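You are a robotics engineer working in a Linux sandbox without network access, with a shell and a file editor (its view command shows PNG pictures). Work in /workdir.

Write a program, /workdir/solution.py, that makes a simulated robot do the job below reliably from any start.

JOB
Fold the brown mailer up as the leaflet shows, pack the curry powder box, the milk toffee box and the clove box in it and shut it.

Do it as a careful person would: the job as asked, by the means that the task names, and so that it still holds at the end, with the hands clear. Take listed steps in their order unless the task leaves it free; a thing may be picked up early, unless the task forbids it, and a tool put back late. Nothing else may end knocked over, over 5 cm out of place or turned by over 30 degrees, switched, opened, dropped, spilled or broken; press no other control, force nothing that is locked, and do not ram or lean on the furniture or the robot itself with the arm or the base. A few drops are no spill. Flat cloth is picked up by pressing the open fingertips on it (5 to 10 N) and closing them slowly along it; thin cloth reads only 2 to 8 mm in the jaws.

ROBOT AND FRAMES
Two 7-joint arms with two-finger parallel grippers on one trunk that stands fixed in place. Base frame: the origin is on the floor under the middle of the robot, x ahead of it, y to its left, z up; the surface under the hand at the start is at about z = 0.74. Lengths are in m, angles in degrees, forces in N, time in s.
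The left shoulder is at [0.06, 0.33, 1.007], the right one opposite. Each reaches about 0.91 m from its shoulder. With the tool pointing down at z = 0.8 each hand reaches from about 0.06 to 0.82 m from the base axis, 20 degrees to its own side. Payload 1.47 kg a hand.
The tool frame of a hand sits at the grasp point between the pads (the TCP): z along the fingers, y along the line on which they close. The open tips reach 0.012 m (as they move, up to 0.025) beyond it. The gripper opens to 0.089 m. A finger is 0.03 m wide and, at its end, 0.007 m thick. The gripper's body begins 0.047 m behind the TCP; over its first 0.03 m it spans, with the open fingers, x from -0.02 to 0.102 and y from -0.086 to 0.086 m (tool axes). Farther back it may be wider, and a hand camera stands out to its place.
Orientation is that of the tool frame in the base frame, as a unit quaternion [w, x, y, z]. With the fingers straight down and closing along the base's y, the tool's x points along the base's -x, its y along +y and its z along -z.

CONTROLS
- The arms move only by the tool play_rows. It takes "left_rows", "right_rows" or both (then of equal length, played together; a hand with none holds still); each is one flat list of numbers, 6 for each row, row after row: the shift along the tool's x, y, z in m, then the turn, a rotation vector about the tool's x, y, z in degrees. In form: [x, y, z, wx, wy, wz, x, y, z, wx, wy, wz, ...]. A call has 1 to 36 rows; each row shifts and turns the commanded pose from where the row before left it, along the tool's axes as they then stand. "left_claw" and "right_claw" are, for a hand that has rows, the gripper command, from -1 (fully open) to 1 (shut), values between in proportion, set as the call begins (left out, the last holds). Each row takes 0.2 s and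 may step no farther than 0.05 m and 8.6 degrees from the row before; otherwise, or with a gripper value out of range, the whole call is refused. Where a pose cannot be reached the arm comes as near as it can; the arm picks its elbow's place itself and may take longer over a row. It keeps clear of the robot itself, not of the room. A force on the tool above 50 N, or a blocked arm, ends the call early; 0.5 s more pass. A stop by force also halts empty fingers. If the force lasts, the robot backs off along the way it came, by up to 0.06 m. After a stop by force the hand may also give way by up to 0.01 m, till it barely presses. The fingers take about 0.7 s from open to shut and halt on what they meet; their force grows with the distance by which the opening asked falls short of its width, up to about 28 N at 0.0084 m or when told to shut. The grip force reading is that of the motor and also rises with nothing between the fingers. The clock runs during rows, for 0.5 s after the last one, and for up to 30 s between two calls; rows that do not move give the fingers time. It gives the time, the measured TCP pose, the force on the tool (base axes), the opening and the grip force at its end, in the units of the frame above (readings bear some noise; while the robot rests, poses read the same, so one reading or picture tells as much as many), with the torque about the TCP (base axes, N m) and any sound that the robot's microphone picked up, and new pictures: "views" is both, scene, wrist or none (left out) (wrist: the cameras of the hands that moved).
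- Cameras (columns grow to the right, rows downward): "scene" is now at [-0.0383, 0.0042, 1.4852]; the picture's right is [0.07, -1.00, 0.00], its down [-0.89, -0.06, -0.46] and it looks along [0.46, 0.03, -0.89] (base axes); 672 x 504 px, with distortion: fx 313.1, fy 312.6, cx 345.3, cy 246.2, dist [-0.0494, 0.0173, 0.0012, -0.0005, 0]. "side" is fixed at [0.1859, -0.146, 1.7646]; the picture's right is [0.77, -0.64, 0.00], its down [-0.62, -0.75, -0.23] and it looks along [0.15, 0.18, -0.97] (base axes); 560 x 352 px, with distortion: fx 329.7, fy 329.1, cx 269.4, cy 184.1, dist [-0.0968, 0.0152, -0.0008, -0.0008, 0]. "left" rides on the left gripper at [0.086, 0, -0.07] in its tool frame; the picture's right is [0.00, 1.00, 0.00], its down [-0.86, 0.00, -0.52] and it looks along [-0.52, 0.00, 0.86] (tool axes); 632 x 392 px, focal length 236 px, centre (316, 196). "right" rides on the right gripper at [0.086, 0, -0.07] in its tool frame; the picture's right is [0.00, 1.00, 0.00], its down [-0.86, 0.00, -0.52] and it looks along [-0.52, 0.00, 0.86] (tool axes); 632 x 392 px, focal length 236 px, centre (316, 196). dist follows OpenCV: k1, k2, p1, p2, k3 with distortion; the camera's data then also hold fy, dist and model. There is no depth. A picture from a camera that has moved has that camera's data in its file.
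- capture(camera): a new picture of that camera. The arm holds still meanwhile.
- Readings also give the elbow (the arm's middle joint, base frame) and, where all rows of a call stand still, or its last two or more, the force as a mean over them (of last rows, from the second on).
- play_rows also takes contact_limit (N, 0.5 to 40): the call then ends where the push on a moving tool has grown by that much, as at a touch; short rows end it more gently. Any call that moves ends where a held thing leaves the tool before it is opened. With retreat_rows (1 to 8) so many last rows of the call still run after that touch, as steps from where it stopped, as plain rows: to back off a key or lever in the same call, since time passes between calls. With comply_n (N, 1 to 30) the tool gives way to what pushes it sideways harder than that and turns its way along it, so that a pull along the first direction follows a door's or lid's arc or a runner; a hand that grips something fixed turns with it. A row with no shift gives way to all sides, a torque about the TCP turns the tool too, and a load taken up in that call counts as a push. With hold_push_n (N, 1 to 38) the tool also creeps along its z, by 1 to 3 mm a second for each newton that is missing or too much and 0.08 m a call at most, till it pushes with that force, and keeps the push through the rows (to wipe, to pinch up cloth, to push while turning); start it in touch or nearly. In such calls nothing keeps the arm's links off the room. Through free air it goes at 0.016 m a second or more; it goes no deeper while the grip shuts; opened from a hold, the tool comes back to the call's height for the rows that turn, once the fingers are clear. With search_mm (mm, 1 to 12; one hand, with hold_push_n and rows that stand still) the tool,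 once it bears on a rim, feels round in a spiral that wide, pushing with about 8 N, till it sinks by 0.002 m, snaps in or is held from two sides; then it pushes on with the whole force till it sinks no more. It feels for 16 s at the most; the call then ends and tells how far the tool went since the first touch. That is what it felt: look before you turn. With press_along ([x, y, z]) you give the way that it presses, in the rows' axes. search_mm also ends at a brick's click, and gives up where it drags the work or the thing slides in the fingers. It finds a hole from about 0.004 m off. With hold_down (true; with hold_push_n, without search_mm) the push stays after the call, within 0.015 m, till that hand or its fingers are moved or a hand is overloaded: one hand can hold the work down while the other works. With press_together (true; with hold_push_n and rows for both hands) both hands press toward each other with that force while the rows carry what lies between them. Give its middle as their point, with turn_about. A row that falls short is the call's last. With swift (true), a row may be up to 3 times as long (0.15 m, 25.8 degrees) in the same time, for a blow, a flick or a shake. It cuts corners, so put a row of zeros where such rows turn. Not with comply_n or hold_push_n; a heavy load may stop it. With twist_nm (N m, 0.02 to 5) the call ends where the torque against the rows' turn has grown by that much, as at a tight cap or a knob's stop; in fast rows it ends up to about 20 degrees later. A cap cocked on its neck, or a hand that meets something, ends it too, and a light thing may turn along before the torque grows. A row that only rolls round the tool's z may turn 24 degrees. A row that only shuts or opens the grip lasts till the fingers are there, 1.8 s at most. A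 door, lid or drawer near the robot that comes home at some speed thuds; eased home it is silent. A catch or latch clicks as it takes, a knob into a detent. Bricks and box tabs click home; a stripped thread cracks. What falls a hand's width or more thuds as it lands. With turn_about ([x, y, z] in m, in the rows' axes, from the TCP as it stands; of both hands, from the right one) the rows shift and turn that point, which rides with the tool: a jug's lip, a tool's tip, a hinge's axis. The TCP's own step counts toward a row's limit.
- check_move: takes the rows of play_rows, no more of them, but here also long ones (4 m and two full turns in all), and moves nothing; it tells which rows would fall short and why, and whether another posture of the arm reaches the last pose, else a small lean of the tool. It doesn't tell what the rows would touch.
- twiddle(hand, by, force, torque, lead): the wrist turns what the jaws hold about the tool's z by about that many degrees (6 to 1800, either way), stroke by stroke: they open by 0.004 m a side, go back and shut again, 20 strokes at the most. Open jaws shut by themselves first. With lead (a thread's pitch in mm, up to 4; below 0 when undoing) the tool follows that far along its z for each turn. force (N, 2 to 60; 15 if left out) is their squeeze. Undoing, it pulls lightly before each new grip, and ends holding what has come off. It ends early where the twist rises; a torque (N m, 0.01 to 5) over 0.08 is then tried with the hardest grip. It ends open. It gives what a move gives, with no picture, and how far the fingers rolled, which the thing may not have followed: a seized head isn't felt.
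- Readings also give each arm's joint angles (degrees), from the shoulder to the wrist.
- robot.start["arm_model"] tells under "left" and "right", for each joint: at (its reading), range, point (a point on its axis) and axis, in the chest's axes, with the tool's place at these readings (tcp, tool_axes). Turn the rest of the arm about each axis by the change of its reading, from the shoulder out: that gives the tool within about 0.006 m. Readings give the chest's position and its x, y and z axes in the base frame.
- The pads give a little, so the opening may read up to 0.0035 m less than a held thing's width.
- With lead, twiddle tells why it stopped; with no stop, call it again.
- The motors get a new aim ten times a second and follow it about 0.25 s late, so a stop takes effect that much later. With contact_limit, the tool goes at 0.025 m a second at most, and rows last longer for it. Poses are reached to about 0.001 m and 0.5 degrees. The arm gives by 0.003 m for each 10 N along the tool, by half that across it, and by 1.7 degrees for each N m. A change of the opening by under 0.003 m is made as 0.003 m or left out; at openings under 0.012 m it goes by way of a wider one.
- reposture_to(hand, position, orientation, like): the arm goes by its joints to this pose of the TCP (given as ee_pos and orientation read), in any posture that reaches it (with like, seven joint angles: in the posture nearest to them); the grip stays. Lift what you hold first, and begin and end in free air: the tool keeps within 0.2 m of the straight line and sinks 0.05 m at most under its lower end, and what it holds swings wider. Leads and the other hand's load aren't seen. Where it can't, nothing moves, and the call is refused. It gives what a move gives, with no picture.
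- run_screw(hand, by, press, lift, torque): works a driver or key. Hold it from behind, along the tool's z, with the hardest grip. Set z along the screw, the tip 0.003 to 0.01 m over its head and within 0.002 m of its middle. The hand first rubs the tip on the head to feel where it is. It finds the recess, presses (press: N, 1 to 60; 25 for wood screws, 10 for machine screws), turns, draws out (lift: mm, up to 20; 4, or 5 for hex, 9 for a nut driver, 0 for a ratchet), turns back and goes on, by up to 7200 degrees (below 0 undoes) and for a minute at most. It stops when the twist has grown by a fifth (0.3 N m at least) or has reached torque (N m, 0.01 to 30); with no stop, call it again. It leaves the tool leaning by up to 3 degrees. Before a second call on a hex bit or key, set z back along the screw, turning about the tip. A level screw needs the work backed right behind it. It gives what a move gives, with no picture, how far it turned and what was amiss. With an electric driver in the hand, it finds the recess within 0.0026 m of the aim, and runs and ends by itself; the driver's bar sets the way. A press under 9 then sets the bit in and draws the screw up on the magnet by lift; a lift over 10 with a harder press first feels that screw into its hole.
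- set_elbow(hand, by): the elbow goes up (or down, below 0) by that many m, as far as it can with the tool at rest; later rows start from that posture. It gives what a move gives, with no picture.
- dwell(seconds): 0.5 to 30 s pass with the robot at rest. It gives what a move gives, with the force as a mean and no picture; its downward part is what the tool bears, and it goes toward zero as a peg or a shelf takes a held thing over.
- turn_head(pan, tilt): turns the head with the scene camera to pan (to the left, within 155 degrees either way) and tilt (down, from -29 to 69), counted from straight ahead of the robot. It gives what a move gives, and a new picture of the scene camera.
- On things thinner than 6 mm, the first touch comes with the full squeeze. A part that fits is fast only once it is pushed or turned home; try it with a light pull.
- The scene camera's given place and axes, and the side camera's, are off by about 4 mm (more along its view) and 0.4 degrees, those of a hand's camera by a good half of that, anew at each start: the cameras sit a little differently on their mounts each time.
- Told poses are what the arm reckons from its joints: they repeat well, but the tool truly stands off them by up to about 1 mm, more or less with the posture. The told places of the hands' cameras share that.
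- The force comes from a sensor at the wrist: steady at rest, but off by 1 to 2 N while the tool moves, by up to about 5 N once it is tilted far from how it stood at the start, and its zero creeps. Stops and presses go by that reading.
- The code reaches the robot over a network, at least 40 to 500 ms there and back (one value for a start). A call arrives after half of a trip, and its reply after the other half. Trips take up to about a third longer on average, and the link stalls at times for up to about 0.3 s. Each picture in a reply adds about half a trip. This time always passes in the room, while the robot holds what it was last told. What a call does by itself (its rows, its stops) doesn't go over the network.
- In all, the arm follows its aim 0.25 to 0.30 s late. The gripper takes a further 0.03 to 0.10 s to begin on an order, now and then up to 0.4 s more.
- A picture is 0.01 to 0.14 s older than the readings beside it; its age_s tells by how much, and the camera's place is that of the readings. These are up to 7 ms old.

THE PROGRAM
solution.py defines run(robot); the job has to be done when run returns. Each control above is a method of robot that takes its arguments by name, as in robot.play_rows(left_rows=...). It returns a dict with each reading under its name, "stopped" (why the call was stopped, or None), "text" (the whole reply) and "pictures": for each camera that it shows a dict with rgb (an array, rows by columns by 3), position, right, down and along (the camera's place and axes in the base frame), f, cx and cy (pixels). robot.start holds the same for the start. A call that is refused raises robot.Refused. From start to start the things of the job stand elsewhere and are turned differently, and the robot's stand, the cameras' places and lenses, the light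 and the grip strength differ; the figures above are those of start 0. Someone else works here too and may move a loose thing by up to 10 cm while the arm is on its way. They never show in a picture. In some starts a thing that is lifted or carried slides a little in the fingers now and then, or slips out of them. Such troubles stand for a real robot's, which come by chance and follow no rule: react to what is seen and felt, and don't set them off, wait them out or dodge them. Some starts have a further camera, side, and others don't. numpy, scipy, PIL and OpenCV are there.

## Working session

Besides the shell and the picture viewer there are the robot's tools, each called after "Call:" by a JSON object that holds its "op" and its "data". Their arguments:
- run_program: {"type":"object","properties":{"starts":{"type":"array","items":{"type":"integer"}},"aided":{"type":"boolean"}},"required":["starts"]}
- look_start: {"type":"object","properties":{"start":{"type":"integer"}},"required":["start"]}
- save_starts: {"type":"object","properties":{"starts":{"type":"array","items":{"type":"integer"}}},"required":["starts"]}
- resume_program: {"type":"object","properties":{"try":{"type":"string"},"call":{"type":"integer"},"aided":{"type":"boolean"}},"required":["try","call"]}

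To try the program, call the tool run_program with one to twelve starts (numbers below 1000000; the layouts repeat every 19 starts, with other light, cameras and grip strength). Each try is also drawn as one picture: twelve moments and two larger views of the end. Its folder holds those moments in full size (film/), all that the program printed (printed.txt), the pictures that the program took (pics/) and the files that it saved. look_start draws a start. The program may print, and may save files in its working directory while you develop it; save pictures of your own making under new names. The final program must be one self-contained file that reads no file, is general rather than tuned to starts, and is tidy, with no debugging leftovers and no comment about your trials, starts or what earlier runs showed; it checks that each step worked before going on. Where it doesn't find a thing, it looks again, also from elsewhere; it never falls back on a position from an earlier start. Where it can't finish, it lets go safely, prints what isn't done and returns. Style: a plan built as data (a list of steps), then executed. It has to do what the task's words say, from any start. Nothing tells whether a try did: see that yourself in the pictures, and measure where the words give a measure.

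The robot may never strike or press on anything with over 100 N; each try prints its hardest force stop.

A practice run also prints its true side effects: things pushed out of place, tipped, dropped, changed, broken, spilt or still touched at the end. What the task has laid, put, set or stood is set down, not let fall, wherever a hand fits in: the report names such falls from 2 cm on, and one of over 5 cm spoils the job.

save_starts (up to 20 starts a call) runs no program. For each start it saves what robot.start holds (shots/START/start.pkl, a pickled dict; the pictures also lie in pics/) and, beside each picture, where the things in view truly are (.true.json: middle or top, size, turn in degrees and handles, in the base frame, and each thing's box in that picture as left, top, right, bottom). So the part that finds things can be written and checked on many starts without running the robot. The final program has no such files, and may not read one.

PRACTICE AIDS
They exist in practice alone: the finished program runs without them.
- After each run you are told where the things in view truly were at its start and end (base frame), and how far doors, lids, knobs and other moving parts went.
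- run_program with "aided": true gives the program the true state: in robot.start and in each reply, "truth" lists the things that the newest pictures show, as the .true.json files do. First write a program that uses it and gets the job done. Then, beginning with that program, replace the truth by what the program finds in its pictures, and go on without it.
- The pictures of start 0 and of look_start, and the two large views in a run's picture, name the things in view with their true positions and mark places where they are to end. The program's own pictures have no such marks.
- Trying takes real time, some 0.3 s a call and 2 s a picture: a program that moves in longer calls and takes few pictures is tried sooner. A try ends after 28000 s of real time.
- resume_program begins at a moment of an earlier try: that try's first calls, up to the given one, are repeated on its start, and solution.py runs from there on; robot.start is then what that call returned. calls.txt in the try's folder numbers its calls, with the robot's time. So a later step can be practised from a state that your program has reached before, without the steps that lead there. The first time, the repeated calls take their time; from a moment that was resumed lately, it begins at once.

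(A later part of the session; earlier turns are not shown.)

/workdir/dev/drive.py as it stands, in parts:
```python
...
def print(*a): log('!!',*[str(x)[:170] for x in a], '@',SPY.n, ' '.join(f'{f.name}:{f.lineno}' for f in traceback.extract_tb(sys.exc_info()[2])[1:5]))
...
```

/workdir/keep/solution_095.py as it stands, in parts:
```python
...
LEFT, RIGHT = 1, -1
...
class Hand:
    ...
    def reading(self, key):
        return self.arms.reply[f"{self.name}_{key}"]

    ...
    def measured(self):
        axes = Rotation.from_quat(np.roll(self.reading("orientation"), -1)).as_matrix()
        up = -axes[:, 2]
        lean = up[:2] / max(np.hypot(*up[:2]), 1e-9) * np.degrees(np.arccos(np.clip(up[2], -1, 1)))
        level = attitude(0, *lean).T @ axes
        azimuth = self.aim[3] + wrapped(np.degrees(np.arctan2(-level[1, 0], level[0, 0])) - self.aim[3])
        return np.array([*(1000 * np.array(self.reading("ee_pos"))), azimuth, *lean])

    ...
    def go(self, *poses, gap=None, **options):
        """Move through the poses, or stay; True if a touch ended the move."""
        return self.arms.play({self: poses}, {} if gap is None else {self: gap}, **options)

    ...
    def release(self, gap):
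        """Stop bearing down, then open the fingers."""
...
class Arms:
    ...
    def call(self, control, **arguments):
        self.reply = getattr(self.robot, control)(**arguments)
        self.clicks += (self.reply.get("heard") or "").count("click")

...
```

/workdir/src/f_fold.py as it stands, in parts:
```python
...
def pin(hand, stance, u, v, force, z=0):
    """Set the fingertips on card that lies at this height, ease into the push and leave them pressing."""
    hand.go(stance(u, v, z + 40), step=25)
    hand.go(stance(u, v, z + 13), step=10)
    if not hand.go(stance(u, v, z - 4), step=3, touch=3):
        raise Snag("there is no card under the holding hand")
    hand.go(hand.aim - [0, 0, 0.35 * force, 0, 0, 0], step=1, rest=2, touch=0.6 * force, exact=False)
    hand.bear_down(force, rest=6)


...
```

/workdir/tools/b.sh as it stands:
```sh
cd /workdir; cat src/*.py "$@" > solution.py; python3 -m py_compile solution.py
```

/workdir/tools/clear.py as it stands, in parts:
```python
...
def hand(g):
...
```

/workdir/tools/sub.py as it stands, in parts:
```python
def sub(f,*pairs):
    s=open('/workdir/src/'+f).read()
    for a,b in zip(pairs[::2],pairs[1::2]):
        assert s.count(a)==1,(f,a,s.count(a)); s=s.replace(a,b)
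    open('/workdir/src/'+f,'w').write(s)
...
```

```bash
cd /workdir; grep -n "pin(\|bear_down" src/*.py; python3 - <<'E'
exec(open('tools/sub.py').read())
sub('f_fold.py' if False else 'src/f_fold.py','''    hand.go(hand.aim - [0, 0, 0.35 * force, 0, 0, 0], step=1, rest=2, touch=0.6 * force, exact=False)
''','''    for _ in range(5):
        missing = force - hand.reading("contact_force")[2]
        if missing < 0.3 * force:
            break
        hand.go(hand.aim - [0, 0, 0.18 * missing, 0, 0, 0], step=2, exact=False)
''')
E
cat tools/sub.py; diff <(cat src/*.py) keep/solution_095.py; sed -n 1,259p src/g_shut.py
```

```text
src/c_arms.py:74:    def bear_down(self, force, rest=8):
src/f_fold.py:32:def pin(hand, stance, u, v, force, z=0):
src/f_fold.py:39:    hand.bear_down(force, rest=6)
src/f_fold.py:84:    pin(holder, stance, 0, 0, 26)
src/f_fold.py:164:    pin(holder, stance, -10, -176, 30)
src/f_fold.py:243:    pin(holder, stance, u, v, 25)
src/f_fold.py:260:    hand.bear_down(22, rest=12)
src/f_fold.py:400:    holder.bear_down(20, rest=12)
src/g_shut.py:145:    holder.bear_down(5, rest=6)
src/g_shut.py:185:    holder.bear_down(15, rest=10)
src/g_shut.py:224:    pin(holder, on_ridge, -10, -97.3, 20, z=62)
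def sub(f,*pairs):
    s=open('/workdir/src/'+f).read()
    for a,b in zip(pairs[::2],pairs[1::2]):
        assert s.count(a)==1,(f,a,s.count(a)); s=s.replace(a,b)
    open('/workdir/src/'+f,'w').write(s)
def cut(f,a,b,new=''):
    s=open('/workdir/src/'+f).read(); assert s.count(a)==1,(a,s.count(a)); i=s.index(a); j=s.index(b,i+1) if b else len(s)
    open('/workdir/src/'+f,'w').write(s[:i]+new+s[j:])
# ---------------------------------------------------------------- packing and shutting

# Balls (x, y, z, radius) in tool axes, from between the tips, that fill the camera and the rest of the half-open hand.
HAND_BALLS = np.array([(86, 0, -96, 30), (45, 0, -105, 20), (0, -56, -64, 22), (0, 56, -64, 22), (0, -36, -90, 34),
                       (0, 36, -90, 34), (-44, 0, -126, 24), (0, 0, -140, 50), (0, 0, -200, 45)])
# How a box is taken: the hand's azimuth, its offset along the box toward the camera's side, and the opening.
Grasp = namedtuple("Grasp", "azimuth offset gap")
BOX_LEAN = 16
# The fingertips' height at which a box clears the walls even after it has slid in the fingers.
OVER_WALLS = 102


def box_size(box):
    return np.array([*(2 * np.max(box.panels["box"].outline, 0)), box.thickness])


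def over_box(job, box, hold, z):
    return Stance(job.right, Frame(*box.frame.origin, hold.azimuth), 0, (BOX_LEAN, 0),
                  gap=box_size(box)[1])(hold.offset, 0, z)


def choose_grasp(job, name, least=-90, most=230):
    """Between these azimuths, the grasp that keeps the hand off the other boxes, the mailer and things round about."""
    box, card = job.boxes[name], job.mailer.rim_points(slice(None), 0)

    def rooms(hold):
        """The room between the camera and fixed things, the hand and the mailer, and the fingers and each other box."""
        pose = over_box(job, box, hold, 9)
        axes = attitude(*pose[3:])
        tips = pose[:3] + finger_reach(hold.gap) * axes[:, 2]
        balls = tips + HAND_BALLS[:, :3] @ axes.T
        fingers = tips + [(x, side * (hold.gap / 2 + y), 0) for x in range(-18, 19, 6) for y in (0, 11)
                          for side in (-1, 1)] @ axes.T
        return (job.table.room_at(balls[0], 65) - HAND_BALLS[0, 3],
                np.min(np.linalg.norm(card[:, None] - balls, axis=2) - HAND_BALLS[:, 3]),
                [np.max(abs(other.frame.from_base(fingers)[:, :2]) - box_size(other)[:2] / 2, 1).min()
                 for other in job.boxes.values() if other is not box])

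    def cost(hold):
        to_things, to_mailer, to_boxes = rooms(hold)
        return (np.clip(15 - to_things, 0, 30) + max(15 - to_mailer, 0) ** 2
                + sum(max(7 - room, 0) ** 2 for room in to_boxes)
                + 0.3 * abs(hold.offset) + (box_size(box)[1] - hold.gap) + abs(hold.azimuth - 120) / 30)

    azimuths = least + (box.frame.yaw - least) % 180 + np.array([0, 180])
    best = min((Grasp(azimuth, offset, box_size(box)[1] + slack) for azimuth in azimuths if azimuth <= most
                for offset in range(-18, 25, 6) for slack in (20, 14, 9)), key=cost)
    if rooms(best)[1] < 0:
        raise Snag(f"the {name} lies too near the mailer")
    return best


def pick_up(job, name):
    """Come down over a box, looking at it on the way, shut the fingers on it and see that it has not moved."""
    hand = job.right
    job.seek_box(name)
    hold = choose_grasp(job, name)
    beside = Stance(hand, job.frame, hold.azimuth - job.frame.yaw)
    u = job.frame.from_base(job.boxes[name].frame.origin)[0]
    hand.go(beside(-20, -250, 200), beside(u, -250, 200), exact=False)
    for _ in range(4):
        box = job.boxes[name]
        hand.go(over_box(job, box, hold, 160), gap=88.9)
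        job.update_boxes(job.view(hand))
        hand.go(over_box(job, job.boxes[name], hold, 60), gap=hold.gap)
        box, seen = job.boxes[name], find_box(name, job.view(hand), job.mailer, box.frame.origin, 150)
        if seen is None:
            job.perch(hand, over_box(job, box, hold, 200))
            job.seek_box(name)
        else:
            job.boxes[name] = seen
            turned = abs(wrapped(seen.frame.yaw - hold.azimuth, 180))
            if np.linalg.norm(seen.place[:2] - box.place[:2]) < 5 and turned < 20:
                break
        hold = choose_grasp(job, name)
    else:
        raise Snag(f"the {name} does not stay in sight")
    box, hold = seen, choose_grasp(job, name, hold.azimuth - 90, hold.azimuth + 90)
    hand.go(over_box(job, box, hold, 36), gap=hold.gap, step=15, rest=1)
    hand.go(over_box(job, box, hold, 9), step=5, guard=4)
    grasp(hand, box_size(box)[1] - 4, box_size(box)[1] + 3)
    if not ends_in_place(name, job.view(hand), Frame(*box.frame.origin, hold.azimuth)):
        raise Snag(f"the {name} is not where the fingers expected it")
    return box, hold


def pack(job, name, v):
    """Set a box into the tray lengthwise from front to back, and push it aside to v."""
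    hand, inner = job.right, np.clip(v, -36, 36)
    job.perch(job.left)
    box, hold = pick_up(job, name)
    length, width, _ = box_size(box)
    middle = np.clip(hold.offset, length / 2 - 40, 48 - length / 2)

    def put(across, z, azimuth=180, u=middle - hold.offset):
        return Stance(hand, job.frame, azimuth, about_z(azimuth)[:2, 0] * BOX_LEAN, gap=width)(u, across, z)

    def lower():
        """Go down until the box touches, and give the height of the fingertips."""
        hand.go(hand.shifted(job.frame, 0, 0, 5 - hand.tip(job.frame)[2]), step=3, touch=2, carrying=True, exact=False)
        return hand.tip(job.frame)[2]

    del job.boxes[name]
    taken, beside = hold.azimuth - job.frame.yaw, job.frame.from_base(box.frame.origin)
    way = [over_box(job, box, hold, 40), put(min(beside[1], -250), 40, taken, beside[0]),
           put(-250 - 65 * (taken < 150), 40, taken, -20), put(-250 - 65 * (taken < 150), 40, u=-20), put(-200, 84)]
    hand.go(way[0], step=15, carrying=True)
    hand.go(*way[1:], step=25, carrying=True)
    try:
        job.locate(job.left)
        hand.go(put(-160, OVER_WALLS), put(inner, OVER_WALLS), step=25, carrying=True)
        job.confirm(job.left)
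        hand.go(put(inner, 40), step=5, guard=4, carrying=True)
        if lower() > 27:
            raise Snag(f"the {name} does not go down into the tray")
    except Snag:
        if hand.opening() > width - 6:
            hand.go(hand.shifted(job.frame, 0, 0, OVER_WALLS - hand.tip(job.frame)[2]), put(-160, OVER_WALLS),
                    *reversed(way), step=20, carrying=True)
            lower()
            hand.release(width + 6)
        raise
    if hand.tip(job.frame)[2] > 15:
        hand.push(9, [0, 0, -1], rest=8)
    hand.release(width + 6)
    hand.go(put(inner, 50), step=15)
    if v != inner:
        behind = np.sign(v) * (width / 2 + 13)
        hand.go(put(inner - 1.2 * behind, 45), gap=0, rest=2)
        hand.go(put(inner - 1.2 * behind, 13), step=5, guard=4)
        hand.go(put(v - behind, 13), step=4)
        hand.go(put(v - 1.2 * behind, 13), put(0, 50), step=15)
    job.perch(hand, put(0, 130))


def fold_wing(job, side):
    """Fold a wing of the lid in, while the other hand steadies the lid by its flap."""
    holder, hand = job.hands[-side], job.hands[side]
    job.look(holder)
    job.perch(hand)
    clamp = Stance(holder, job.frame, -90)
    holder.go(clamp(-20, 150 * holder.side, 260), clamp(48, 35 * holder.side, 260), gap=64)
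    holder.go(clamp(48, 35 * holder.side, 195), step=10)
    grasp(holder, 1, 6, clamp(56, 35 * holder.side, 195))
    holder.bear_down(5, rest=6)
    job.confirm(hand)
    stance = Stance(hand, job.frame, -180 * side, (0, 55 * side))
    corners = FINGER @ attitude(-180 * side, 0, 55 * side).T

    def against(angle, away=0):
        along, normal = np.array([-sin(angle), side * cos(angle), 0]), np.array([cos(angle), side * sin(angle), 0])
        corner = np.array([np.interp(angle, [60, 120], [-15, 15]), -4 * side, 0])
        out = np.interp(angle, [0, 60, 90, 105], [30, 36, 40, 38])
        return stance(*[56, 84.4 * side, 128] + along * (out - corner @ along)
                      + normal * (1.5 + away - (corners @ normal).min()))

    hand.go(stance(0, 200 * side, 230, lean=(0, 30 * side)), stance(60, 180 * side, 230))
    hand.keep_elbow(lowest=0.08)
    hand.go(stance(85, 180 * side, 160))
    hand.go(against(0, 12), step=10)
    hand.go(*map(against, (0, 15, 30, 45, 60, 75, 90, 105, 120, 135, 146, 157)), step=6, rest=2)
    job.arms.dwell(5)
    hand.go(*map(against, (146, 135, 120, 105, 90)), against(75, 8), step=8)
    job.perch(hand, hand.shifted(job.frame, -10, 60 * side, 40))
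    holder.release(40)
    holder.rise(65)
    job.perch(holder)


def lid_point(lid, along, out):
    """The point (u, z) that lies out from the lid's middle plane, when it has turned this far from upright."""
    return np.array([57 - along * sin(lid) + out * cos(lid), 62.4 + along * cos(lid) + out * sin(lid)])


def flap_point(lid, flap, along, out):
    return lid_point(lid, 109.6, 0) + lid_point(lid + flap, along, out) - lid_point(0, 0, 0)


def fold_flap(job):
    """Kink the flap at its crease, then press it well past square."""
    holder, hand = job.right, job.left
    job.look(holder)
    job.perch(hand)
    grip_side_wall(job, RIGHT, -30, 28, -14)
    holder.bear_down(15, rest=10)
    job.confirm(hand)

    def clamp(angle, along):
        u, z = flap_point(0, angle, along, 0)
        return Stance(hand, job.frame, -90, (-angle, 0))(u, 45, z)

    def press(angle, along=54, above=0):
        u, z = flap_point(2, angle, along, 1.5)
        return Stance(hand, job.frame, -180, (0, 10), (0 if along == 54 else -15, 6.5, 0))(u, 35, z + above)

    hand.go(Stance(hand, job.frame, -90)(-20, 150, 270), clamp(0, 100), gap=50)
    if job.mailer.state["flap"] < 20:
        hand.go(clamp(0, 22.5), step=10)
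        grasp(hand, 1, 6)
        hand.go(*(clamp(angle, 22.5) for angle in (10, 20, 30, 40, 50)), turn=5, rest=3)
        job.arms.dwell(3)
        hand.go(clamp(40, 22.5), clamp(27, 22.5), turn=5)
        hand.go(gap=30, rest=3)
        hand.resync()
        hand.go(clamp(27, 90), step=15)
    hand.go(press(25, above=50), gap=0)
    hand.go(press(25, above=3), step=15)
    hand.go(*map(press, (35, 50, 60, 70, 80, 90)), press(100, 40), press(110, 40), step=5, rest=2)
    job.arms.dwell(4)
    hand.go(press(95, 40), press(80), press(65), press(60, above=50), step=8)
    job.perch(hand)
    let_go_of_wall(holder)
    job.perch(holder)


def shut_lid(job):
    """Turn the lid down, pinch its flap well under it with two fingertips and take it inside the front wall."""
    holder, hand, v, pinching, inside = job.right, job.left, 30, 52, 71
    job.look(holder)
    job.perch(hand)
    on_ridge = Stance(holder, job.frame, -90, (0, -28), (-7, 0, 0), gap=60)
    holder.swing_round(on_ridge(-20, -160, 200, lean=(0, 0)))
    holder.go(on_ridge(-10, -115, 140), gap=60)
    pin(holder, on_ridge, -10, -97.3, 20, z=62)
    job.confirm(hand)
    stance, start, bent = Stance(hand, job.frame, -90), job.mailer.state["lid"], job.mailer.state["flap"]

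    def span(lid, flap):
        """The opening and the lean with which one fingertip lies on the flap and the other on the lid."""
        slant = min(lid, np.interp(flap, [94, 122], [pinching, 42]))
        return (30 * sin(flap) + 1.5) / cos(slant), slant - lid

    def on_flap(lid, flap, gap, away=0):
        u, z = flap_point(lid, flap, 30, 1.5 + away)
        return stance(u, v, z, lean=(span(lid, flap)[1], 0), at=(0, gap / 2, 0), gap=gap)

    def on_lid(lid, lean):
        u, z = lid_point(lid, 69, 1.5)
        return stance(u, v, z, lean=(lean, 0), at=(0, -23, 0), gap=46)

    hand.go(stance(-20, 150, 250), on_flap(start, bent, 44) + [0, 0, 60, 0, 0, 0], gap=44)
    hand.go(on_flap(start, bent, 44, 12), step=10)
    hand.go(*(on_flap(start + 3, flap, 44) for flap in np.linspace(bent, 94, 4)), step=5, rest=2)
    strokes = [[(lid, 94) for lid in lids] for lids in np.array_split(np.linspace(start + 3, pinching, 11)[1:], 5)]
    strokes += [[(pinching, flap)] for flap in (103, 112, 122)] + [[(lid, 122) for lid in (58, 64, inside)]]
    for stroke in strokes:
        gap = span(*stroke[-1])[0]
        hand.go(*(on_flap(lid, flap, gap) for lid, flap in stroke), gap=gap, step=5, turn=4, rest=2)
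    hand.go(on_lid(inside + 2, -15), gap=46, step=5, turn=4, rest=2)
    hand.go(on_lid(inside + 2, 0), on_lid(77, 4), on_lid(88, 8), step=4, turn=4, rest=2)
    hand.push(12, [0, 0, -1], rest=15)
    job.arms.dwell(5)
    hand.go(hand.shifted(job.frame, 0, 0, 14), step=2, rest=2)
    hand.rise(120)
    job.perch(hand)
    holder.rise(110)
    job.perch(holder)

Traceback (most recent call last):
  File "<stdin>", line 2, in <module>
  File "<string>", line 2, in sub
FileNotFoundError: [Errno 2] No such file or directory: '/workdir/src/src/f_fold.py'
```

```bash
cd /workdir; python3 - <<'E'
exec(open('tools/sub.py').read())
sub('f_fold.py','''    hand.go(hand.aim - [0, 0, 0.35 * force, 0, 0, 0], step=1, rest=2, touch=0.6 * force, exact=False)
''','''    for _ in range(5):
        missing = force - hand.reading("contact_force")[2]
        if missing < 0.3 * force:
            break
        hand.go(hand.aim - [0, 0, 0.18 * missing, 0, 0, 0], step=2, exact=False)
''')
E
diff <(cat src/*.py) keep/solution_095.py
cat > dev/probe_pin.py <<'E'

np.set_printoptions(suppress=True,linewidth=200,precision=1)
def run(robot):
    A=Arms(robot); h=A.hands[RIGHT]; h.gap=0; home=h.aim.copy(); call=A.call
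    def spy(c,**k):
        call(c,**k); print('%.1f/%.0f%s'%(h.measured()[2]-home[2], h.reading('contact_force')[2], '*' if A.reply['stopped'] else ''), end=' ')
    A.call=spy
    for i in range(5):
        try:
            h.release(0); print('|',end=' ')
            pin(h, lambda u,v,z: home+[0,0,z-3,0,0,0], 0, 0, 25)
        except Snag as e:
            print('SNAG',e)
        print()
E
sh tools/b.sh dev/probe_pin.py
```

```text
969,973c969
<     for _ in range(5):
<         missing = force - hand.reading("contact_force")[2]
<         if missing < 0.3 * force:
<             break
<         hand.go(hand.aim - [0, 0, 0.18 * missing, 0, 0, 0], step=2, exact=False)
---
>     hand.go(hand.aim - [0, 0, 0.35 * force, 0, 0, 0], step=1, rest=2, touch=0.6 * force, exact=False)
```

Call:
{"op": "resume_program", "data": {"try": "097_start220", "call": 220}}

```text
start 220: the program ran to its end; ended at 596 s after 49 calls; force stops 0; side effects: mailer is still touched; picture: runs/100_start220/film.png
truly, at the start (base frame, m): brown mailer middle [0.427, 0.208, 0.741], turned -82.0 degrees; curry powder box middle [0.334, -0.08, 0.75], turned -175.0 degrees; brown mailer inside top [0.431, 0.209, 0.743], turned -82.0 degrees; milk toffee box middle [0.37, -0.202, 0.749], turned 85.0 degrees; clove box middle [0.605, 0.03, 0.749], turned 93.0 degrees; brown mailer right inner wall middle [0.453, 0.016, 0.741], turned to 0.0 degrees (shut 90.0, open 0.0); brown mailer front wall middle [0.341, 0.196, 0.741], turned to 0.0 degrees (shut 90.0, open 0.0); brown mailer right wall top middle [0.449, 0.049, 0.741], turned to 0.0 degrees (shut 90.0, open 0.0); brown mailer left outer wall middle [0.41, 0.333, 0.741], turned to -0.0 degrees (shut 90.0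, open 0.0); brown mailer left front ear middle [0.327, 0.313, 0.741], turned to -0.0 degrees (shut 90.0, open 0.0); brown mailer right front ear middle [0.358, 0.08, 0.741], turned to -0.0 degrees (shut 90.0, open 0.0); brown mailer back wall middle [0.514, 0.22, 0.741], turned to -0.0 degrees (shut 90.0, open 0.0); brown mailer right outer wall middle [0.444, 0.083, 0.741], turned to -0.0 degrees (shut 90.0, open 0.0); brown mailer left wall top middle [0.406, 0.367, 0.741], turned to 0.0 degrees (shut 90.0, open 0.0); brown mailer left back ear middle [0.497, 0.336, 0.741], turned to 0.0 degrees (shut 90.0, open 0.0); brown mailer left inner wall middle [0.401, 0.4, 0.741], turned to 0.0 degrees (shut 90.0, open 0.0)
truly, at the end (base frame, m): brown mailer middle [0.456, 0.125, 0.741], turned -78.0 degrees; curry powder box middle [0.334, -0.082, 0.75], turned -177.0 degrees; brown mailer inside top [0.46, 0.125, 0.743], turned -78.0 degrees; milk toffee box middle [0.37, -0.202, 0.749], turned 85.0 degrees; clove box middle [0.605, 0.03, 0.749], turned 93.0 degrees; brown mailer right front ear middle [0.439, 0.023, 0.774], turned to 81.4 degrees (shut 90.0, open 0.0); brown mailer front wall middle [0.396, 0.112, 0.771], turned to 80.6 degrees (shut 90.0, open 0.0); brown mailer right back ear middle [0.515, 0.036, 0.776], turned to 76.2 degrees (shut 90.0, open 0.0); brown mailer right outer wall middle [0.482, 0.001, 0.742], turned to 0.1 degrees (shut 90.0, open 0.0); brown mailer back wall middle [0.519, 0.137, 0.771], turned to 75.6 degrees (shut 90.0, open 0.0); brown mailer right wall top middle [0.488, -0.033, 0.742], turned to -0.6 degrees (shut 90.0, open 0.0); brown mailer lid middle [0.539, 0.142, 0.854], turned to 0.4 degrees (shut 90.0, open 0.0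); brown mailer right lid wing middle [0.561, 0.037, 0.855], turned to 0.1 degrees (shut 90.0, open 0.0); brown mailer right inner wall middle [0.495, -0.065, 0.742], turned to 0.5 degrees (shut 90.0, open 0.0); brown mailer left lid wing middle [0.518, 0.246, 0.855], turned to 0.0 degrees (shut 90.0, open 0.0); brown mailer left front ear middle [0.371, 0.227, 0.77], turned to -4.6 degrees (shut 90.0, open 0.0)
truly, parts that move: brown mailer right inner wall turns from 90 (shut) to 0 (open) degrees: 0 at the start, 0 to 0.5 on the way, 0.5 at the end; brown mailer front wall turns from 90 (shut) to 0 (open) degrees: 0 at the start, 0 to 83.7 on the way, 80.6 at the end; brown mailer right wall top turns from 90 (shut) to 0 (open) degrees: 0 at the start, -0.6 to 0 on the way, -0.6 at the end; brown mailer left outer wall turns from 90 (shut) to 0 (open) degrees: -0 at the start, -0 to -0 on the way, -0 at the end; brown mailer left front ear turns from 90 (shut) to 0 (open) degrees: -0 at the start, -4.7 to -0 on the way, -4.6 at the end; brown mailer right front ear turns from 90 (shut) to 0 (open) degrees: -0 at the start, -0 to 81.5 on the way, 81.4 at the end; brown mailer back wall turns from 90 (shut) to 0 (open) degrees: -0 at the start, -0 to 75.8 on the way, 75.6 at the end; brown mailer right outer wall turns from 90 (shut) to 0 (open) degrees: -0 at the start, -0 to 0.2 on the way, 0.1 at the end
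0.0/2 | 35.7/0 9.2/0 0.3/1* -0.1/7 -0.5/12 -0.6/16 -0.7/20 -0.6/25 
-0.2/12 -0.2/12 | 30.3/0 9.4/0 0.2/2* -0.2/8 -0.3/13 -0.4/17 -0.4/18 -0.5/25 
-0.3/12 -0.3/12 | 29.9/0 9.5/0 0.3/1* -0.2/8 -0.3/13 -0.3/16 -0.4/18 -0.5/25 
-0.4/12 -0.4/12 | 30.1/0 10.4/1 0.4/2* -0.1/8 -0.3/13 -0.4/16 -0.4/18 -0.5/25 
-0.3/14 -0.3/14 | 28.9/1 10.2/1 0.2/2* -0.3/8 -0.3/13 -0.4/17 -0.4/18 -0.4/23
```

```bash
cd /workdir; python3 - <<'E'
exec(open('tools/sub.py').read())
sub('f_fold.py','0.18 * missing','0.25 * missing')
E
sh tools/b.sh; python3 tools/lint.py; diff solution.py keep/solution_095.py; cp solution.py keep/solution_101.py; rm -rf keep/src_101; cp -r src keep/src_101; ls -d runs/*_start23[1-9] runs/*_start24[0-9] 2>/dev/null
```

```text
unused def run
unused in __init__ {'image'}
[] 0 1767
969,973c969
<     for _ in range(5):
<         missing = force - hand.reading("contact_force")[2]
<         if missing < 0.3 * force:
<             break
<         hand.go(hand.aim - [0, 0, 0.25 * missing, 0, 0, 0], step=2, exact=False)
---
>     hand.go(hand.aim - [0, 0, 0.35 * force, 0, 0, 0], step=1, rest=2, touch=0.6 * force, exact=False)
```

Call:
{"op": "run_program", "data": {"starts": [231,232,233,234,235,236,237,238,239,240,241,248], "aided": false}}

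```text
start 231: the program ran to its end; ended at 1323 s after 677 calls; force stops 0; side effects: none; picture: runs/101_start231/film.png
truly, at the start (base frame, m): brown mailer middle [0.341, 0.214, 0.741], turned -70.0 degrees; curry powder box middle [0.281, -0.033, 0.75], turned -108.0 degrees; brown mailer inside top [0.345, 0.215, 0.743], turned -70.0 degrees; milk toffee box middle [0.473, -0.087, 0.749], turned 85.0 degrees; clove box middle [0.355, -0.174, 0.749], turned 33.0 degrees; brown mailer right inner wall middle [0.407, 0.032, 0.741], turned to 0.0 degrees (shut 90.0, open 0.0); brown mailer back wall middle [0.423, 0.244, 0.741], turned to -0.0 degrees (shut 90.0, open 0.0); brown mailer right wall top middle [0.396, 0.063, 0.741], turned to 0.0 degrees (shut 90.0, open 0.0); brown mailer right back ear middle [0.462, 0.133, 0.741], turned to 0.0 degrees (shut 90.0, open 0.0); brown mailer lid middle [0.503, 0.273, 0.741], turned to -0.0 degrees (shut 90.0, open 0.0); brown mailer right outer wall middle [0.384, 0.095, 0.741], turned to -0.0 degrees (shut 90.0, open 0.0); brown mailer right lid wing middle [0.54, 0.172, 0.741], turned to 0.0 degrees (shut 90.0, open 0.0); brown mailer left back ear middle [0.382, 0.354, 0.741], turned to 0.0 degrees (shut 90.0, open 0.0); brown mailer front wall middle [0.26, 0.185, 0.741], turned to 0.0 degrees (shut 90.0, open 0.0); brown mailer right front ear middle [0.3, 0.075, 0.741], turned to -0.0 degrees (shut 90.0, open 0.0); brown mailer left outer wall middle [0.298, 0.333, 0.741], turned to -0.0 degrees (shut 90.0, open 0.0)
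truly, at the end (base frame, m): brown mailer middle [0.418, 0.159, 0.741], turned -90.0 degrees; curry powder box middle [0.419, 0.215, 0.753], turned 0.0 degrees; brown mailer inside top [0.422, 0.159, 0.743], turned -90.0 degrees; milk toffee box middle [0.418, 0.104, 0.752], turned -178.0 degrees; clove box middle [0.415, 0.16, 0.752], turned -179.0 degrees; brown mailer left wall top middle [0.417, 0.252, 0.803], turned to 85.4 degrees (shut 90.0, open 0.0); brown mailer right wall top middle [0.418, 0.066, 0.803], turned to 82.2 degrees (shut 90.0, open 0.0); brown mailer left lid wing middle [0.418, 0.244, 0.778], turned to 89.0 degrees (shut 90.0, open 0.0); brown mailer right lid wing middle [0.419, 0.075, 0.778], turned to 90.6 degrees (shut 90.0, open 0.0); brown mailer left outer wall middle [0.417, 0.255, 0.772], turned to 89.6 degrees (shut 90.0, open 0.0); brown mailer left inner wall middle [0.417, 0.248, 0.773], turned to 93.9 degrees (shut 90.0, open 0.0); brown mailer right outer wall middle [0.418, 0.063, 0.772], turned to 89.6 degrees (shut 90.0, open 0.0); brown mailer left front ear middle [0.385, 0.251, 0.771], turned to 89.5 degrees (shut 90.0, open 0.0); brown mailer right inner wall middle [0.418, 0.07, 0.773], turned to 97.0 degrees (shut 90.0, open 0.0); brown mailer right front ear middle [0.386, 0.066, 0.771], turned to 89.5 degrees (shut 90.0, open 0.0); brown mailer left back ear middle [0.448, 0.252, 0.77], turned to 89.5 degrees (shut 90.0, open 0.0)
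truly, parts that move: brown mailer right inner wall turns from 90 (shut) to 0 (open) degrees: 0 at the start, 0 to 108.8 on the way, 97 at the end; brown mailer back wall turns from 90 (shut) to 0 (open) degrees: -0 at the start, -0 to 146.5 on the way, 91.2 at the end; brown mailer right wall top turns from 90 (shut) to 0 (open) degrees: 0 at the start, -1 to 98.7 on the way, 82.2 at the end; brown mailer right back ear turns from 90 (shut) to 0 (open) degrees: 0 at the start, -23 to 133.3 on the way, 89.5 at the end; brown mailer lid turns from 90 (shut) to 0 (open) degrees: -0 at the start, -1.2 to 91.2 on the way, 91.1 at the end; brown mailer right outer wall turns from 90 (shut) to 0 (open) degrees: -0 at the start, -2.4 to 90.4 on the way, 89.6 at the end; brown mailer right lid wing turns from 90 (shut) to 0 (open) degrees: 0 at the start, 0 to 155.1 on the way, 90.6 at the end; brown mailer left back ear turns from 90 (shut) to 0 (open) degrees: 0 at the start, -23 to 135.2 on the way, 89.5 at the end
The mailer is folded, packed and shut.

start 232: the program ran to its end; ended at 1454 s after 639 calls; force stops 0; side effects: none; picture: runs/101_start232/film.png
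truly, at the start (base frame, m): brown mailer middle [0.438, 0.212, 0.741], turned -113.0 degrees; curry powder box middle [0.377, -0.115, 0.75], turned -113.0 degrees; brown mailer inside top [0.442, 0.21, 0.743], turned -113.0 degrees; milk toffee box middle [0.469, -0.125, 0.749], turned -71.0 degrees; clove box middle [0.556, -0.093, 0.749], turned 137.0 degrees; brown mailer left back ear middle [0.562, 0.287, 0.741], turned to 0.0 degrees (shut 90.0, open 0.0); press spindle middle [0.595, 0.505, 0.789], turned 0.0 degrees; brown mailer left wall top middle [0.5, 0.36, 0.741], turned to 0.0 degrees (shut 90.0, open 0.0); brown mailer left outer wall middle [0.487, 0.329, 0.741], turned to -0.0 degrees (shut 90.0, open 0.0); brown mailer left inner wall middle [0.512, 0.39, 0.741], turned to 0.0 degrees (shut 90.0, open 0.0); brown mailer left lid wing middle [0.639, 0.244, 0.741], turned to 0.0 degrees (shut 90.0, open 0.0); spindle holder middle [0.595, 0.505, 0.766], turned -90.0 degrees; brown mailer left front ear middle [0.404, 0.353, 0.741], turned to -0.0 degrees (shut 90.0, open 0.0); brown mailer back wall middle [0.518, 0.178, 0.741], turned to -0.0 degrees (shut 90.0, open 0.0); brown mailer lid middle [0.597, 0.145, 0.741], turned to -0.0 degrees (shut 90.0, open 0.0); wing nut middle [0.475, 0.515, 0.752], turned -70.0 degrees
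truly, at the end (base frame, m): brown mailer middle [0.397, 0.165, 0.741], turned -89.0 degrees; curry powder box middle [0.399, 0.219, 0.753], turned -1.0 degrees; brown mailer inside top [0.401, 0.165, 0.743], turned -89.0 degrees; milk toffee box middle [0.399, 0.113, 0.752], turned 1.0 degrees; clove box middle [0.397, 0.164, 0.752], turned -179.0 degrees; brown mailer left wall top middle [0.395, 0.258, 0.803], turned to 86.5 degrees (shut 90.0, open 0.0); brown mailer right wall top middle [0.398, 0.072, 0.803], turned to 84.4 degrees (shut 90.0, open 0.0); brown mailer left lid wing middle [0.396, 0.25, 0.778], turned to 89.0 degrees (shut 90.0, open 0.0); brown mailer right lid wing middle [0.398, 0.08, 0.778], turned to 89.0 degrees (shut 90.0, open 0.0); brown mailer left outer wall middle [0.395, 0.261, 0.772], turned to 89.6 degrees (shut 90.0, open 0.0); brown mailer left inner wall middle [0.395, 0.254, 0.773], turned to 92.8 degrees (shut 90.0, open 0.0); brown mailer right outer wall middle [0.398, 0.069, 0.772], turned to 89.6 degrees (shut 90.0, open 0.0); brown mailer left front ear middle [0.363, 0.257, 0.771], turned to 89.5 degrees (shut 90.0, open 0.0); brown mailer right inner wall middle [0.398, 0.076, 0.773], turned to 94.9 degrees (shut 90.0, open 0.0); brown mailer right front ear middle [0.366, 0.072, 0.771], turned to 89.5 degrees (shut 90.0, open 0.0); brown mailer left back ear middle [0.426, 0.258, 0.77], turned to 89.5 degrees (shut 90.0, open 0.0)
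truly, parts that move: brown mailer left back ear turns from 90 (shut) to 0 (open) degrees: 0 at the start, -22.4 to 135.2 on the way, 89.5 at the end; brown mailer left wall top turns from 90 (shut) to 0 (open) degrees: 0 at the start, 0 to 98.9 on the way, 86.5 at the end; brown mailer left outer wall turns from 90 (shut) to 0 (open) degrees: -0 at the start, -0 to 90.4 on the way, 89.6 at the end; brown mailer left inner wall turns from 90 (shut) to 0 (open) degrees: 0 at the start, 0 to 109.7 on the way, 92.8 at the end; brown mailer left lid wing turns from 90 (shut) to 0 (open) degrees: 0 at the start, 0 to 151.5 on the way, 89 at the end; brown mailer left front ear turns from 90 (shut) to 0 (open) degrees: -0 at the start, -13.7 to 140.3 on the way, 89.5 at the end; brown mailer back wall turns from 90 (shut) to 0 (open) degrees: -0 at the start, -0.1 to 146.3 on the way, 91.2 at the end; brown mailer lid turns from 90 (shut) to 0 (open) degrees: -0 at the start, -1.5 to 91.2 on the way, 91.1 at the end
The mailer is folded, packed and shut.

start 233: the program ran to its end; ended at 1325 s after 692 calls; force stops 0; side effects: none; picture: runs/101_start233/film.png
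truly, at the start (base frame, m): brown mailer middle [0.365, 0.168, 0.741], turned -102.0 degrees; curry powder box middle [0.295, -0.126, 0.75], turned 116.0 degrees; brown mailer inside top [0.369, 0.167, 0.743], turned -102.0 degrees; milk toffee box middle [0.62, -0.108, 0.749], turned -75.0 degrees; clove box middle [0.452, -0.088, 0.749], turned -144.0 degrees; brown mailer back wall middle [0.451, 0.15, 0.741], turned to -0.0 degrees (shut 90.0, open 0.0); brown mailer left back ear middle [0.473, 0.265, 0.741], turned to 0.0 degrees (shut 90.0, open 0.0); brown mailer lid middle [0.534, 0.132, 0.741], turned to -0.0 degrees (shut 90.0, open 0.0); brown mailer left outer wall middle [0.391, 0.292, 0.741], turned to -0.0 degrees (shut 90.0, open 0.0); brown mailer left lid wing middle [0.557, 0.237, 0.741], turned to 0.0 degrees (shut 90.0, open 0.0); brown mailer right back ear middle [0.425, 0.035, 0.741], turned to 0.0 degrees (shut 90.0, open 0.0); brown mailer front wall middle [0.28, 0.186, 0.741], turned to 0.0 degrees (shut 90.0, open 0.0); brown mailer left wall top middle [0.399, 0.325, 0.741], turned to 0.0 degrees (shut 90.0, open 0.0); cup lid middle [0.485, -0.322, 0.746], turned 90.0 degrees; brown mailer right outer wall middle [0.339, 0.044, 0.741], turned to -0.0 degrees (shut 90.0, open 0.0); brown mailer left front ear middle [0.306, 0.301, 0.741], turned to -0.0 degrees (shut 90.0, open 0.0)
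truly, at the end (base frame, m): brown mailer middle [0.403, 0.163, 0.741], turned -93.0 degrees; curry powder box middle [0.411, 0.217, 0.753], turned 176.0 degrees; brown mailer inside top [0.407, 0.163, 0.743], turned -93.0 degrees; milk toffee box middle [0.4, 0.111, 0.752], turned -3.0 degrees; clove box middle [0.405, 0.165, 0.752], turned -4.0 degrees; brown mailer left wall top middle [0.408, 0.256, 0.803], turned to 88.2 degrees (shut 90.0, open 0.0); brown mailer right wall top middle [0.398, 0.071, 0.803], turned to 82.6 degrees (shut 90.0, open 0.0); brown mailer left lid wing middle [0.408, 0.247, 0.778], turned to 90.7 degrees (shut 90.0, open 0.0); brown mailer right lid wing middle [0.399, 0.079, 0.778], turned to 89.0 degrees (shut 90.0, open 0.0); brown mailer left outer wall middle [0.409, 0.259, 0.772], turned to 89.5 degrees (shut 90.0, open 0.0); brown mailer left inner wall middle [0.408, 0.252, 0.773], turned to 91.1 degrees (shut 90.0, open 0.0); brown mailer right outer wall middle [0.397, 0.068, 0.772], turned to 89.6 degrees (shut 90.0, open 0.0); brown mailer left front ear middle [0.376, 0.258, 0.771], turned to 89.5 degrees (shut 90.0, open 0.0); brown mailer right inner wall middle [0.398, 0.075, 0.773], turned to 96.7 degrees (shut 90.0, open 0.0); brown mailer right front ear middle [0.366, 0.073, 0.771], turned to 89.5 degrees (shut 90.0, open 0.0); brown mailer left back ear middle [0.439, 0.254, 0.77], turned to 89.5 degrees (shut 90.0, open 0.0)
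truly, parts that move: brown mailer back wall turns from 90 (shut) to 0 (open) degrees: -0 at the start, -0 to 146.2 on the way, 91.2 at the end; brown mailer left back ear turns from 90 (shut) to 0 (open) degrees: 0 at the start, -22.3 to 134.8 on the way, 89.5 at the end; brown mailer lid turns from 90 (shut) to 0 (open) degrees: -0 at the start, -1.3 to 91.2 on the way, 91.1 at the end; brown mailer left outer wall turns from 90 (shut) to 0 (open) degrees: -0 at the start, -0 to 90.4 on the way, 89.5 at the end; brown mailer left lid wing turns from 90 (shut) to 0 (open) degrees: 0 at the start, 0 to 155.1 on the way, 90.7 at the end; brown mailer right back ear turns from 90 (shut) to 0 (open) degrees: 0 at the start, -22.3 to 134.5 on the way, 89.5 at the end; brown mailer front wall turns from 90 (shut) to 0 (open) degrees: 0 at the start, 0 to 142.1 on the way, 89.2 at the end; brown mailer left wall top turns from 90 (shut) to 0 (open) degrees: 0 at the start, 0 to 98.5 on the way, 88.2 at the end
pack the clove box: stopped in row 6 (right hand): the held thing left the tool; the commanded pose is now the measured one
The mailer is folded, packed and shut.

start 234: the program ran to its end; ended at 1309 s after 672 calls; force stops 0; side effects: none; picture: runs/101_start234/film.png
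truly, at the start (base frame, m): brown mailer middle [0.373, 0.201, 0.741], turned -100.0 degrees; curry powder box middle [0.313, -0.089, 0.75], turned 121.0 degrees; brown mailer inside top [0.377, 0.2, 0.743], turned -100.0 degrees; milk toffee box middle [0.53, -0.024, 0.749], turned -25.0 degrees; clove box middle [0.469, -0.117, 0.749], turned -96.0 degrees; brown mailer right inner wall middle [0.34, 0.01, 0.741], turned to 0.0 degrees (shut 90.0, open 0.0); brown mailer right back ear middle [0.437, 0.071, 0.741], turned to 0.0 degrees (shut 90.0, open 0.0); brown mailer right wall top middle [0.345, 0.043, 0.741], turned to 0.0 degrees (shut 90.0, open 0.0); brown mailer right lid wing middle [0.525, 0.066, 0.741], turned to 0.0 degrees (shut 90.0, open 0.0); cup lid middle [0.485, -0.322, 0.746], turned 90.0 degrees; cup lid middle [0.567, -0.3, 0.746], turned 90.0 degrees; brown mailer right outer wall middle [0.351, 0.076, 0.741], turned to -0.0 degrees (shut 90.0, open 0.0); brown mailer left back ear middle [0.477, 0.302, 0.741], turned to 0.0 degrees (shut 90.0, open 0.0); brown mailer left outer wall middle [0.394, 0.326, 0.741], turned to -0.0 degrees (shut 90.0, open 0.0); brown mailer back wall middle [0.459, 0.186, 0.741], turned to -0.0 degrees (shut 90.0, open 0.0); brown mailer left wall top middle [0.4, 0.359, 0.741], turned to 0.0 degrees (shut 90.0, open 0.0)
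truly, at the end (base frame, m): brown mailer middle [0.397, 0.171, 0.741], turned -89.0 degrees; curry powder box middle [0.4, 0.227, 0.753], turned -180.0 degrees; brown mailer inside top [0.401, 0.171, 0.743], turned -89.0 degrees; milk toffee box middle [0.399, 0.118, 0.752], turned 1.0 degrees; clove box middle [0.402, 0.172, 0.752], turned 2.0 degrees; brown mailer left wall top middle [0.395, 0.264, 0.803], turned to 87.4 degrees (shut 90.0, open 0.0); brown mailer right wall top middle [0.399, 0.078, 0.803], turned to 82.8 degrees (shut 90.0, open 0.0); brown mailer left lid wing middle [0.396, 0.255, 0.778], turned to 91.5 degrees (shut 90.0, open 0.0); brown mailer right lid wing middle [0.399, 0.087, 0.778], turned to 89.9 degrees (shut 90.0, open 0.0); brown mailer left outer wall middle [0.395, 0.267, 0.772], turned to 89.5 degrees (shut 90.0, open 0.0); brown mailer left inner wall middle [0.395, 0.26, 0.773], turned to 91.9 degrees (shut 90.0, open 0.0); brown mailer right outer wall middle [0.399, 0.075, 0.772], turned to 89.6 degrees (shut 90.0, open 0.0); brown mailer left front ear middle [0.363, 0.263, 0.771], turned to 89.5 degrees (shut 90.0, open 0.0); brown mailer right inner wall middle [0.399, 0.082, 0.773], turned to 96.5 degrees (shut 90.0, open 0.0); brown mailer right front ear middle [0.367, 0.078, 0.771], turned to 89.5 degrees (shut 90.0, open 0.0); brown mailer left back ear middle [0.426, 0.264, 0.77], turned to 89.5 degrees (shut 90.0, open 0.0)
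truly, parts that move: brown mailer right inner wall turns from 90 (shut) to 0 (open) degrees: 0 at the start, 0 to 108.5 on the way, 96.5 at the end; brown mailer right back ear turns from 90 (shut) to 0 (open) degrees: 0 at the start, -22.4 to 135.1 on the way, 89.5 at the end; brown mailer right wall top turns from 90 (shut) to 0 (open) degrees: 0 at the start, -1.1 to 98.6 on the way, 82.8 at the end; brown mailer right lid wing turns from 90 (shut) to 0 (open) degrees: 0 at the start, 0 to 153.7 on the way, 89.9 at the end; brown mailer right outer wall turns from 90 (shut) to 0 (open) degrees: -0 at the start, -2.1 to 90.4 on the way, 89.6 at the end; brown mailer left back ear turns from 90 (shut) to 0 (open) degrees: 0 at the start, -22.4 to 135.1 on the way, 89.5 at the end; brown mailer left outer wall turns from 90 (shut) to 0 (open) degrees: -0 at the start, -0 to 90.4 on the way, 89.5 at the end; brown mailer back wall turns from 90 (shut) to 0 (open) degrees: -0 at the start, -0 to 146.2 on the way, 91.2 at the end
The mailer is folded, packed and shut.

start 235: the program ran to its end; ended at 1368 s after 697 calls; force stops 0; side effects: none; picture: runs/101_start235/film.png
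truly, at the start (base frame, m): brown mailer middle [0.323, 0.092, 0.741], turned -88.0 degrees; curry powder box middle [0.294, -0.196, 0.75], turned -86.0 degrees; brown mailer inside top [0.327, 0.092, 0.743], turned -88.0 degrees; milk toffee box middle [0.381, -0.247, 0.749], turned 159.0 degrees; clove box middle [0.592, -0.241, 0.749], turned 134.0 degrees; cup lid middle [0.535, -0.422, 0.746], turned 90.0 degrees; brown mailer back wall middle [0.41, 0.095, 0.741], turned to -0.0 degrees (shut 90.0, open 0.0); cup lid middle [0.617, -0.4, 0.746], turned 90.0 degrees; brown mailer right back ear middle [0.413, -0.023, 0.741], turned to 0.0 degrees (shut 90.0, open 0.0); brown mailer lid middle [0.495, 0.098, 0.741], turned to -0.0 degrees (shut 90.0, open 0.0); cup lid middle [0.531, -0.504, 0.746], turned 90.0 degrees; brown mailer right outer wall middle [0.328, -0.035, 0.741], turned to -0.0 degrees (shut 90.0, open 0.0); brown mailer left back ear middle [0.404, 0.212, 0.741], turned to 0.0 degrees (shut 90.0, open 0.0); brown mailer right lid wing middle [0.5, -0.009, 0.741], turned to 0.0 degrees (shut 90.0, open 0.0); brown mailer front wall middle [0.236, 0.088, 0.741], turned to -0.0 degrees (shut 90.0, open 0.0); brown mailer left outer wall middle [0.318, 0.218, 0.741], turned to -0.0 degrees (shut 90.0, open 0.0)
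truly, at the end (base frame, m): brown mailer middle [0.372, 0.101, 0.741], turned -86.0 degrees; curry powder box middle [0.374, 0.157, 0.753], turned 3.0 degrees; brown mailer inside top [0.376, 0.101, 0.743], turned -86.0 degrees; milk toffee box middle [0.377, 0.046, 0.752], turned -174.0 degrees; clove box middle [0.372, 0.102, 0.752], turned -176.0 degrees; brown mailer left wall top middle [0.365, 0.193, 0.803], turned to 85.4 degrees (shut 90.0, open 0.0); brown mailer right wall top middle [0.378, 0.008, 0.803], turned to 86.3 degrees (shut 90.0, open 0.0); brown mailer left lid wing middle [0.366, 0.185, 0.778], turned to 90.2 degrees (shut 90.0, open 0.0); brown mailer right lid wing middle [0.378, 0.016, 0.778], turned to 89.1 degrees (shut 90.0, open 0.0); brown mailer left outer wall middle [0.365, 0.197, 0.772], turned to 89.6 degrees (shut 90.0, open 0.0); brown mailer right outer wall middle [0.379, 0.005, 0.772], turned to 89.6 degrees (shut 90.0, open 0.0); brown mailer left inner wall middle [0.365, 0.189, 0.773], turned to 93.9 degrees (shut 90.0, open 0.0); brown mailer left front ear middle [0.333, 0.191, 0.771], turned to 89.5 degrees (shut 90.0, open 0.0); brown mailer right inner wall middle [0.378, 0.012, 0.773], turned to 93.1 degrees (shut 90.0, open 0.0); brown mailer right front ear middle [0.347, 0.006, 0.771], turned to 89.5 degrees (shut 90.0, open 0.0); brown mailer left back ear middle [0.396, 0.195, 0.77], turned to 89.5 degrees (shut 90.0, open 0.0)
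truly, parts that move: brown mailer back wall turns from 90 (shut) to 0 (open) degrees: -0 at the start, -0 to 146.1 on the way, 91.2 at the end; brown mailer right back ear turns from 90 (shut) to 0 (open) degrees: 0 at the start, -22.5 to 131.8 on the way, 89.5 at the end; brown mailer lid turns from 90 (shut) to 0 (open) degrees: -0 at the start, -1.1 to 91.2 on the way, 91.1 at the end; brown mailer right outer wall turns from 90 (shut) to 0 (open) degrees: -0 at the start, -2 to 90.4 on the way, 89.6 at the end; brown mailer left back ear turns from 90 (shut) to 0 (open) degrees: 0 at the start, -22.5 to 132.9 on the way, 89.5 at the end; brown mailer right lid wing turns from 90 (shut) to 0 (open) degrees: 0 at the start, 0 to 151.9 on the way, 89.1 at the end; brown mailer front wall turns from 90 (shut) to 0 (open) degrees: -0 at the start, -0.1 to 142.4 on the way, 89.2 at the end; brown mailer left outer wall turns from 90 (shut) to 0 (open) degrees: -0 at the start, -0 to 90.4 on the way, 89.6 at the end
pack the curry powder box: the right fingers shut to 0 mm, not on what they should
The mailer is folded, packed and shut.

start 236: the program ran to its end; ended at 1516 s after 736 calls; force stops 0; side effects: none; picture: runs/101_start236/film.png
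truly, at the start (base frame, m): brown mailer middle [0.331, 0.185, 0.741], turned -84.0 degrees; curry powder box middle [0.589, -0.056, 0.75], turned -118.0 degrees; brown mailer inside top [0.335, 0.186, 0.743], turned -84.0 degrees; milk toffee box middle [0.368, -0.068, 0.749], turned -158.0 degrees; clove box middle [0.468, -0.082, 0.749], turned 108.0 degrees; brown mailer lid middle [0.503, 0.202, 0.741], turned to -0.0 degrees (shut 90.0, open 0.0); brown mailer back wall middle [0.418, 0.194, 0.741], turned to -0.0 degrees (shut 90.0, open 0.0); brown mailer left lid wing middle [0.493, 0.309, 0.741], turned to 0.0 degrees (shut 90.0, open 0.0); brown mailer left back ear middle [0.405, 0.31, 0.741], turned to 0.0 degrees (shut 90.0, open 0.0); brown mailer tuck flap middle [0.584, 0.21, 0.741], turned to -0.0 degrees (shut 90.0, open 0.0); brown mailer right inner wall middle [0.35, -0.007, 0.741], turned to 0.0 degrees (shut 90.0, open 0.0); brown mailer right lid wing middle [0.514, 0.096, 0.741], turned to 0.0 degrees (shut 90.0, open 0.0); brown mailer right wall top middle [0.347, 0.026, 0.741], turned to 0.0 degrees (shut 90.0, open 0.0); brown mailer right back ear middle [0.428, 0.077, 0.741], turned to 0.0 degrees (shut 90.0, open 0.0); cup lid middle [0.535, -0.272, 0.746], turned 90.0 degrees; brown mailer left outer wall middle [0.319, 0.311, 0.741], turned to -0.0 degrees (shut 90.0, open 0.0)
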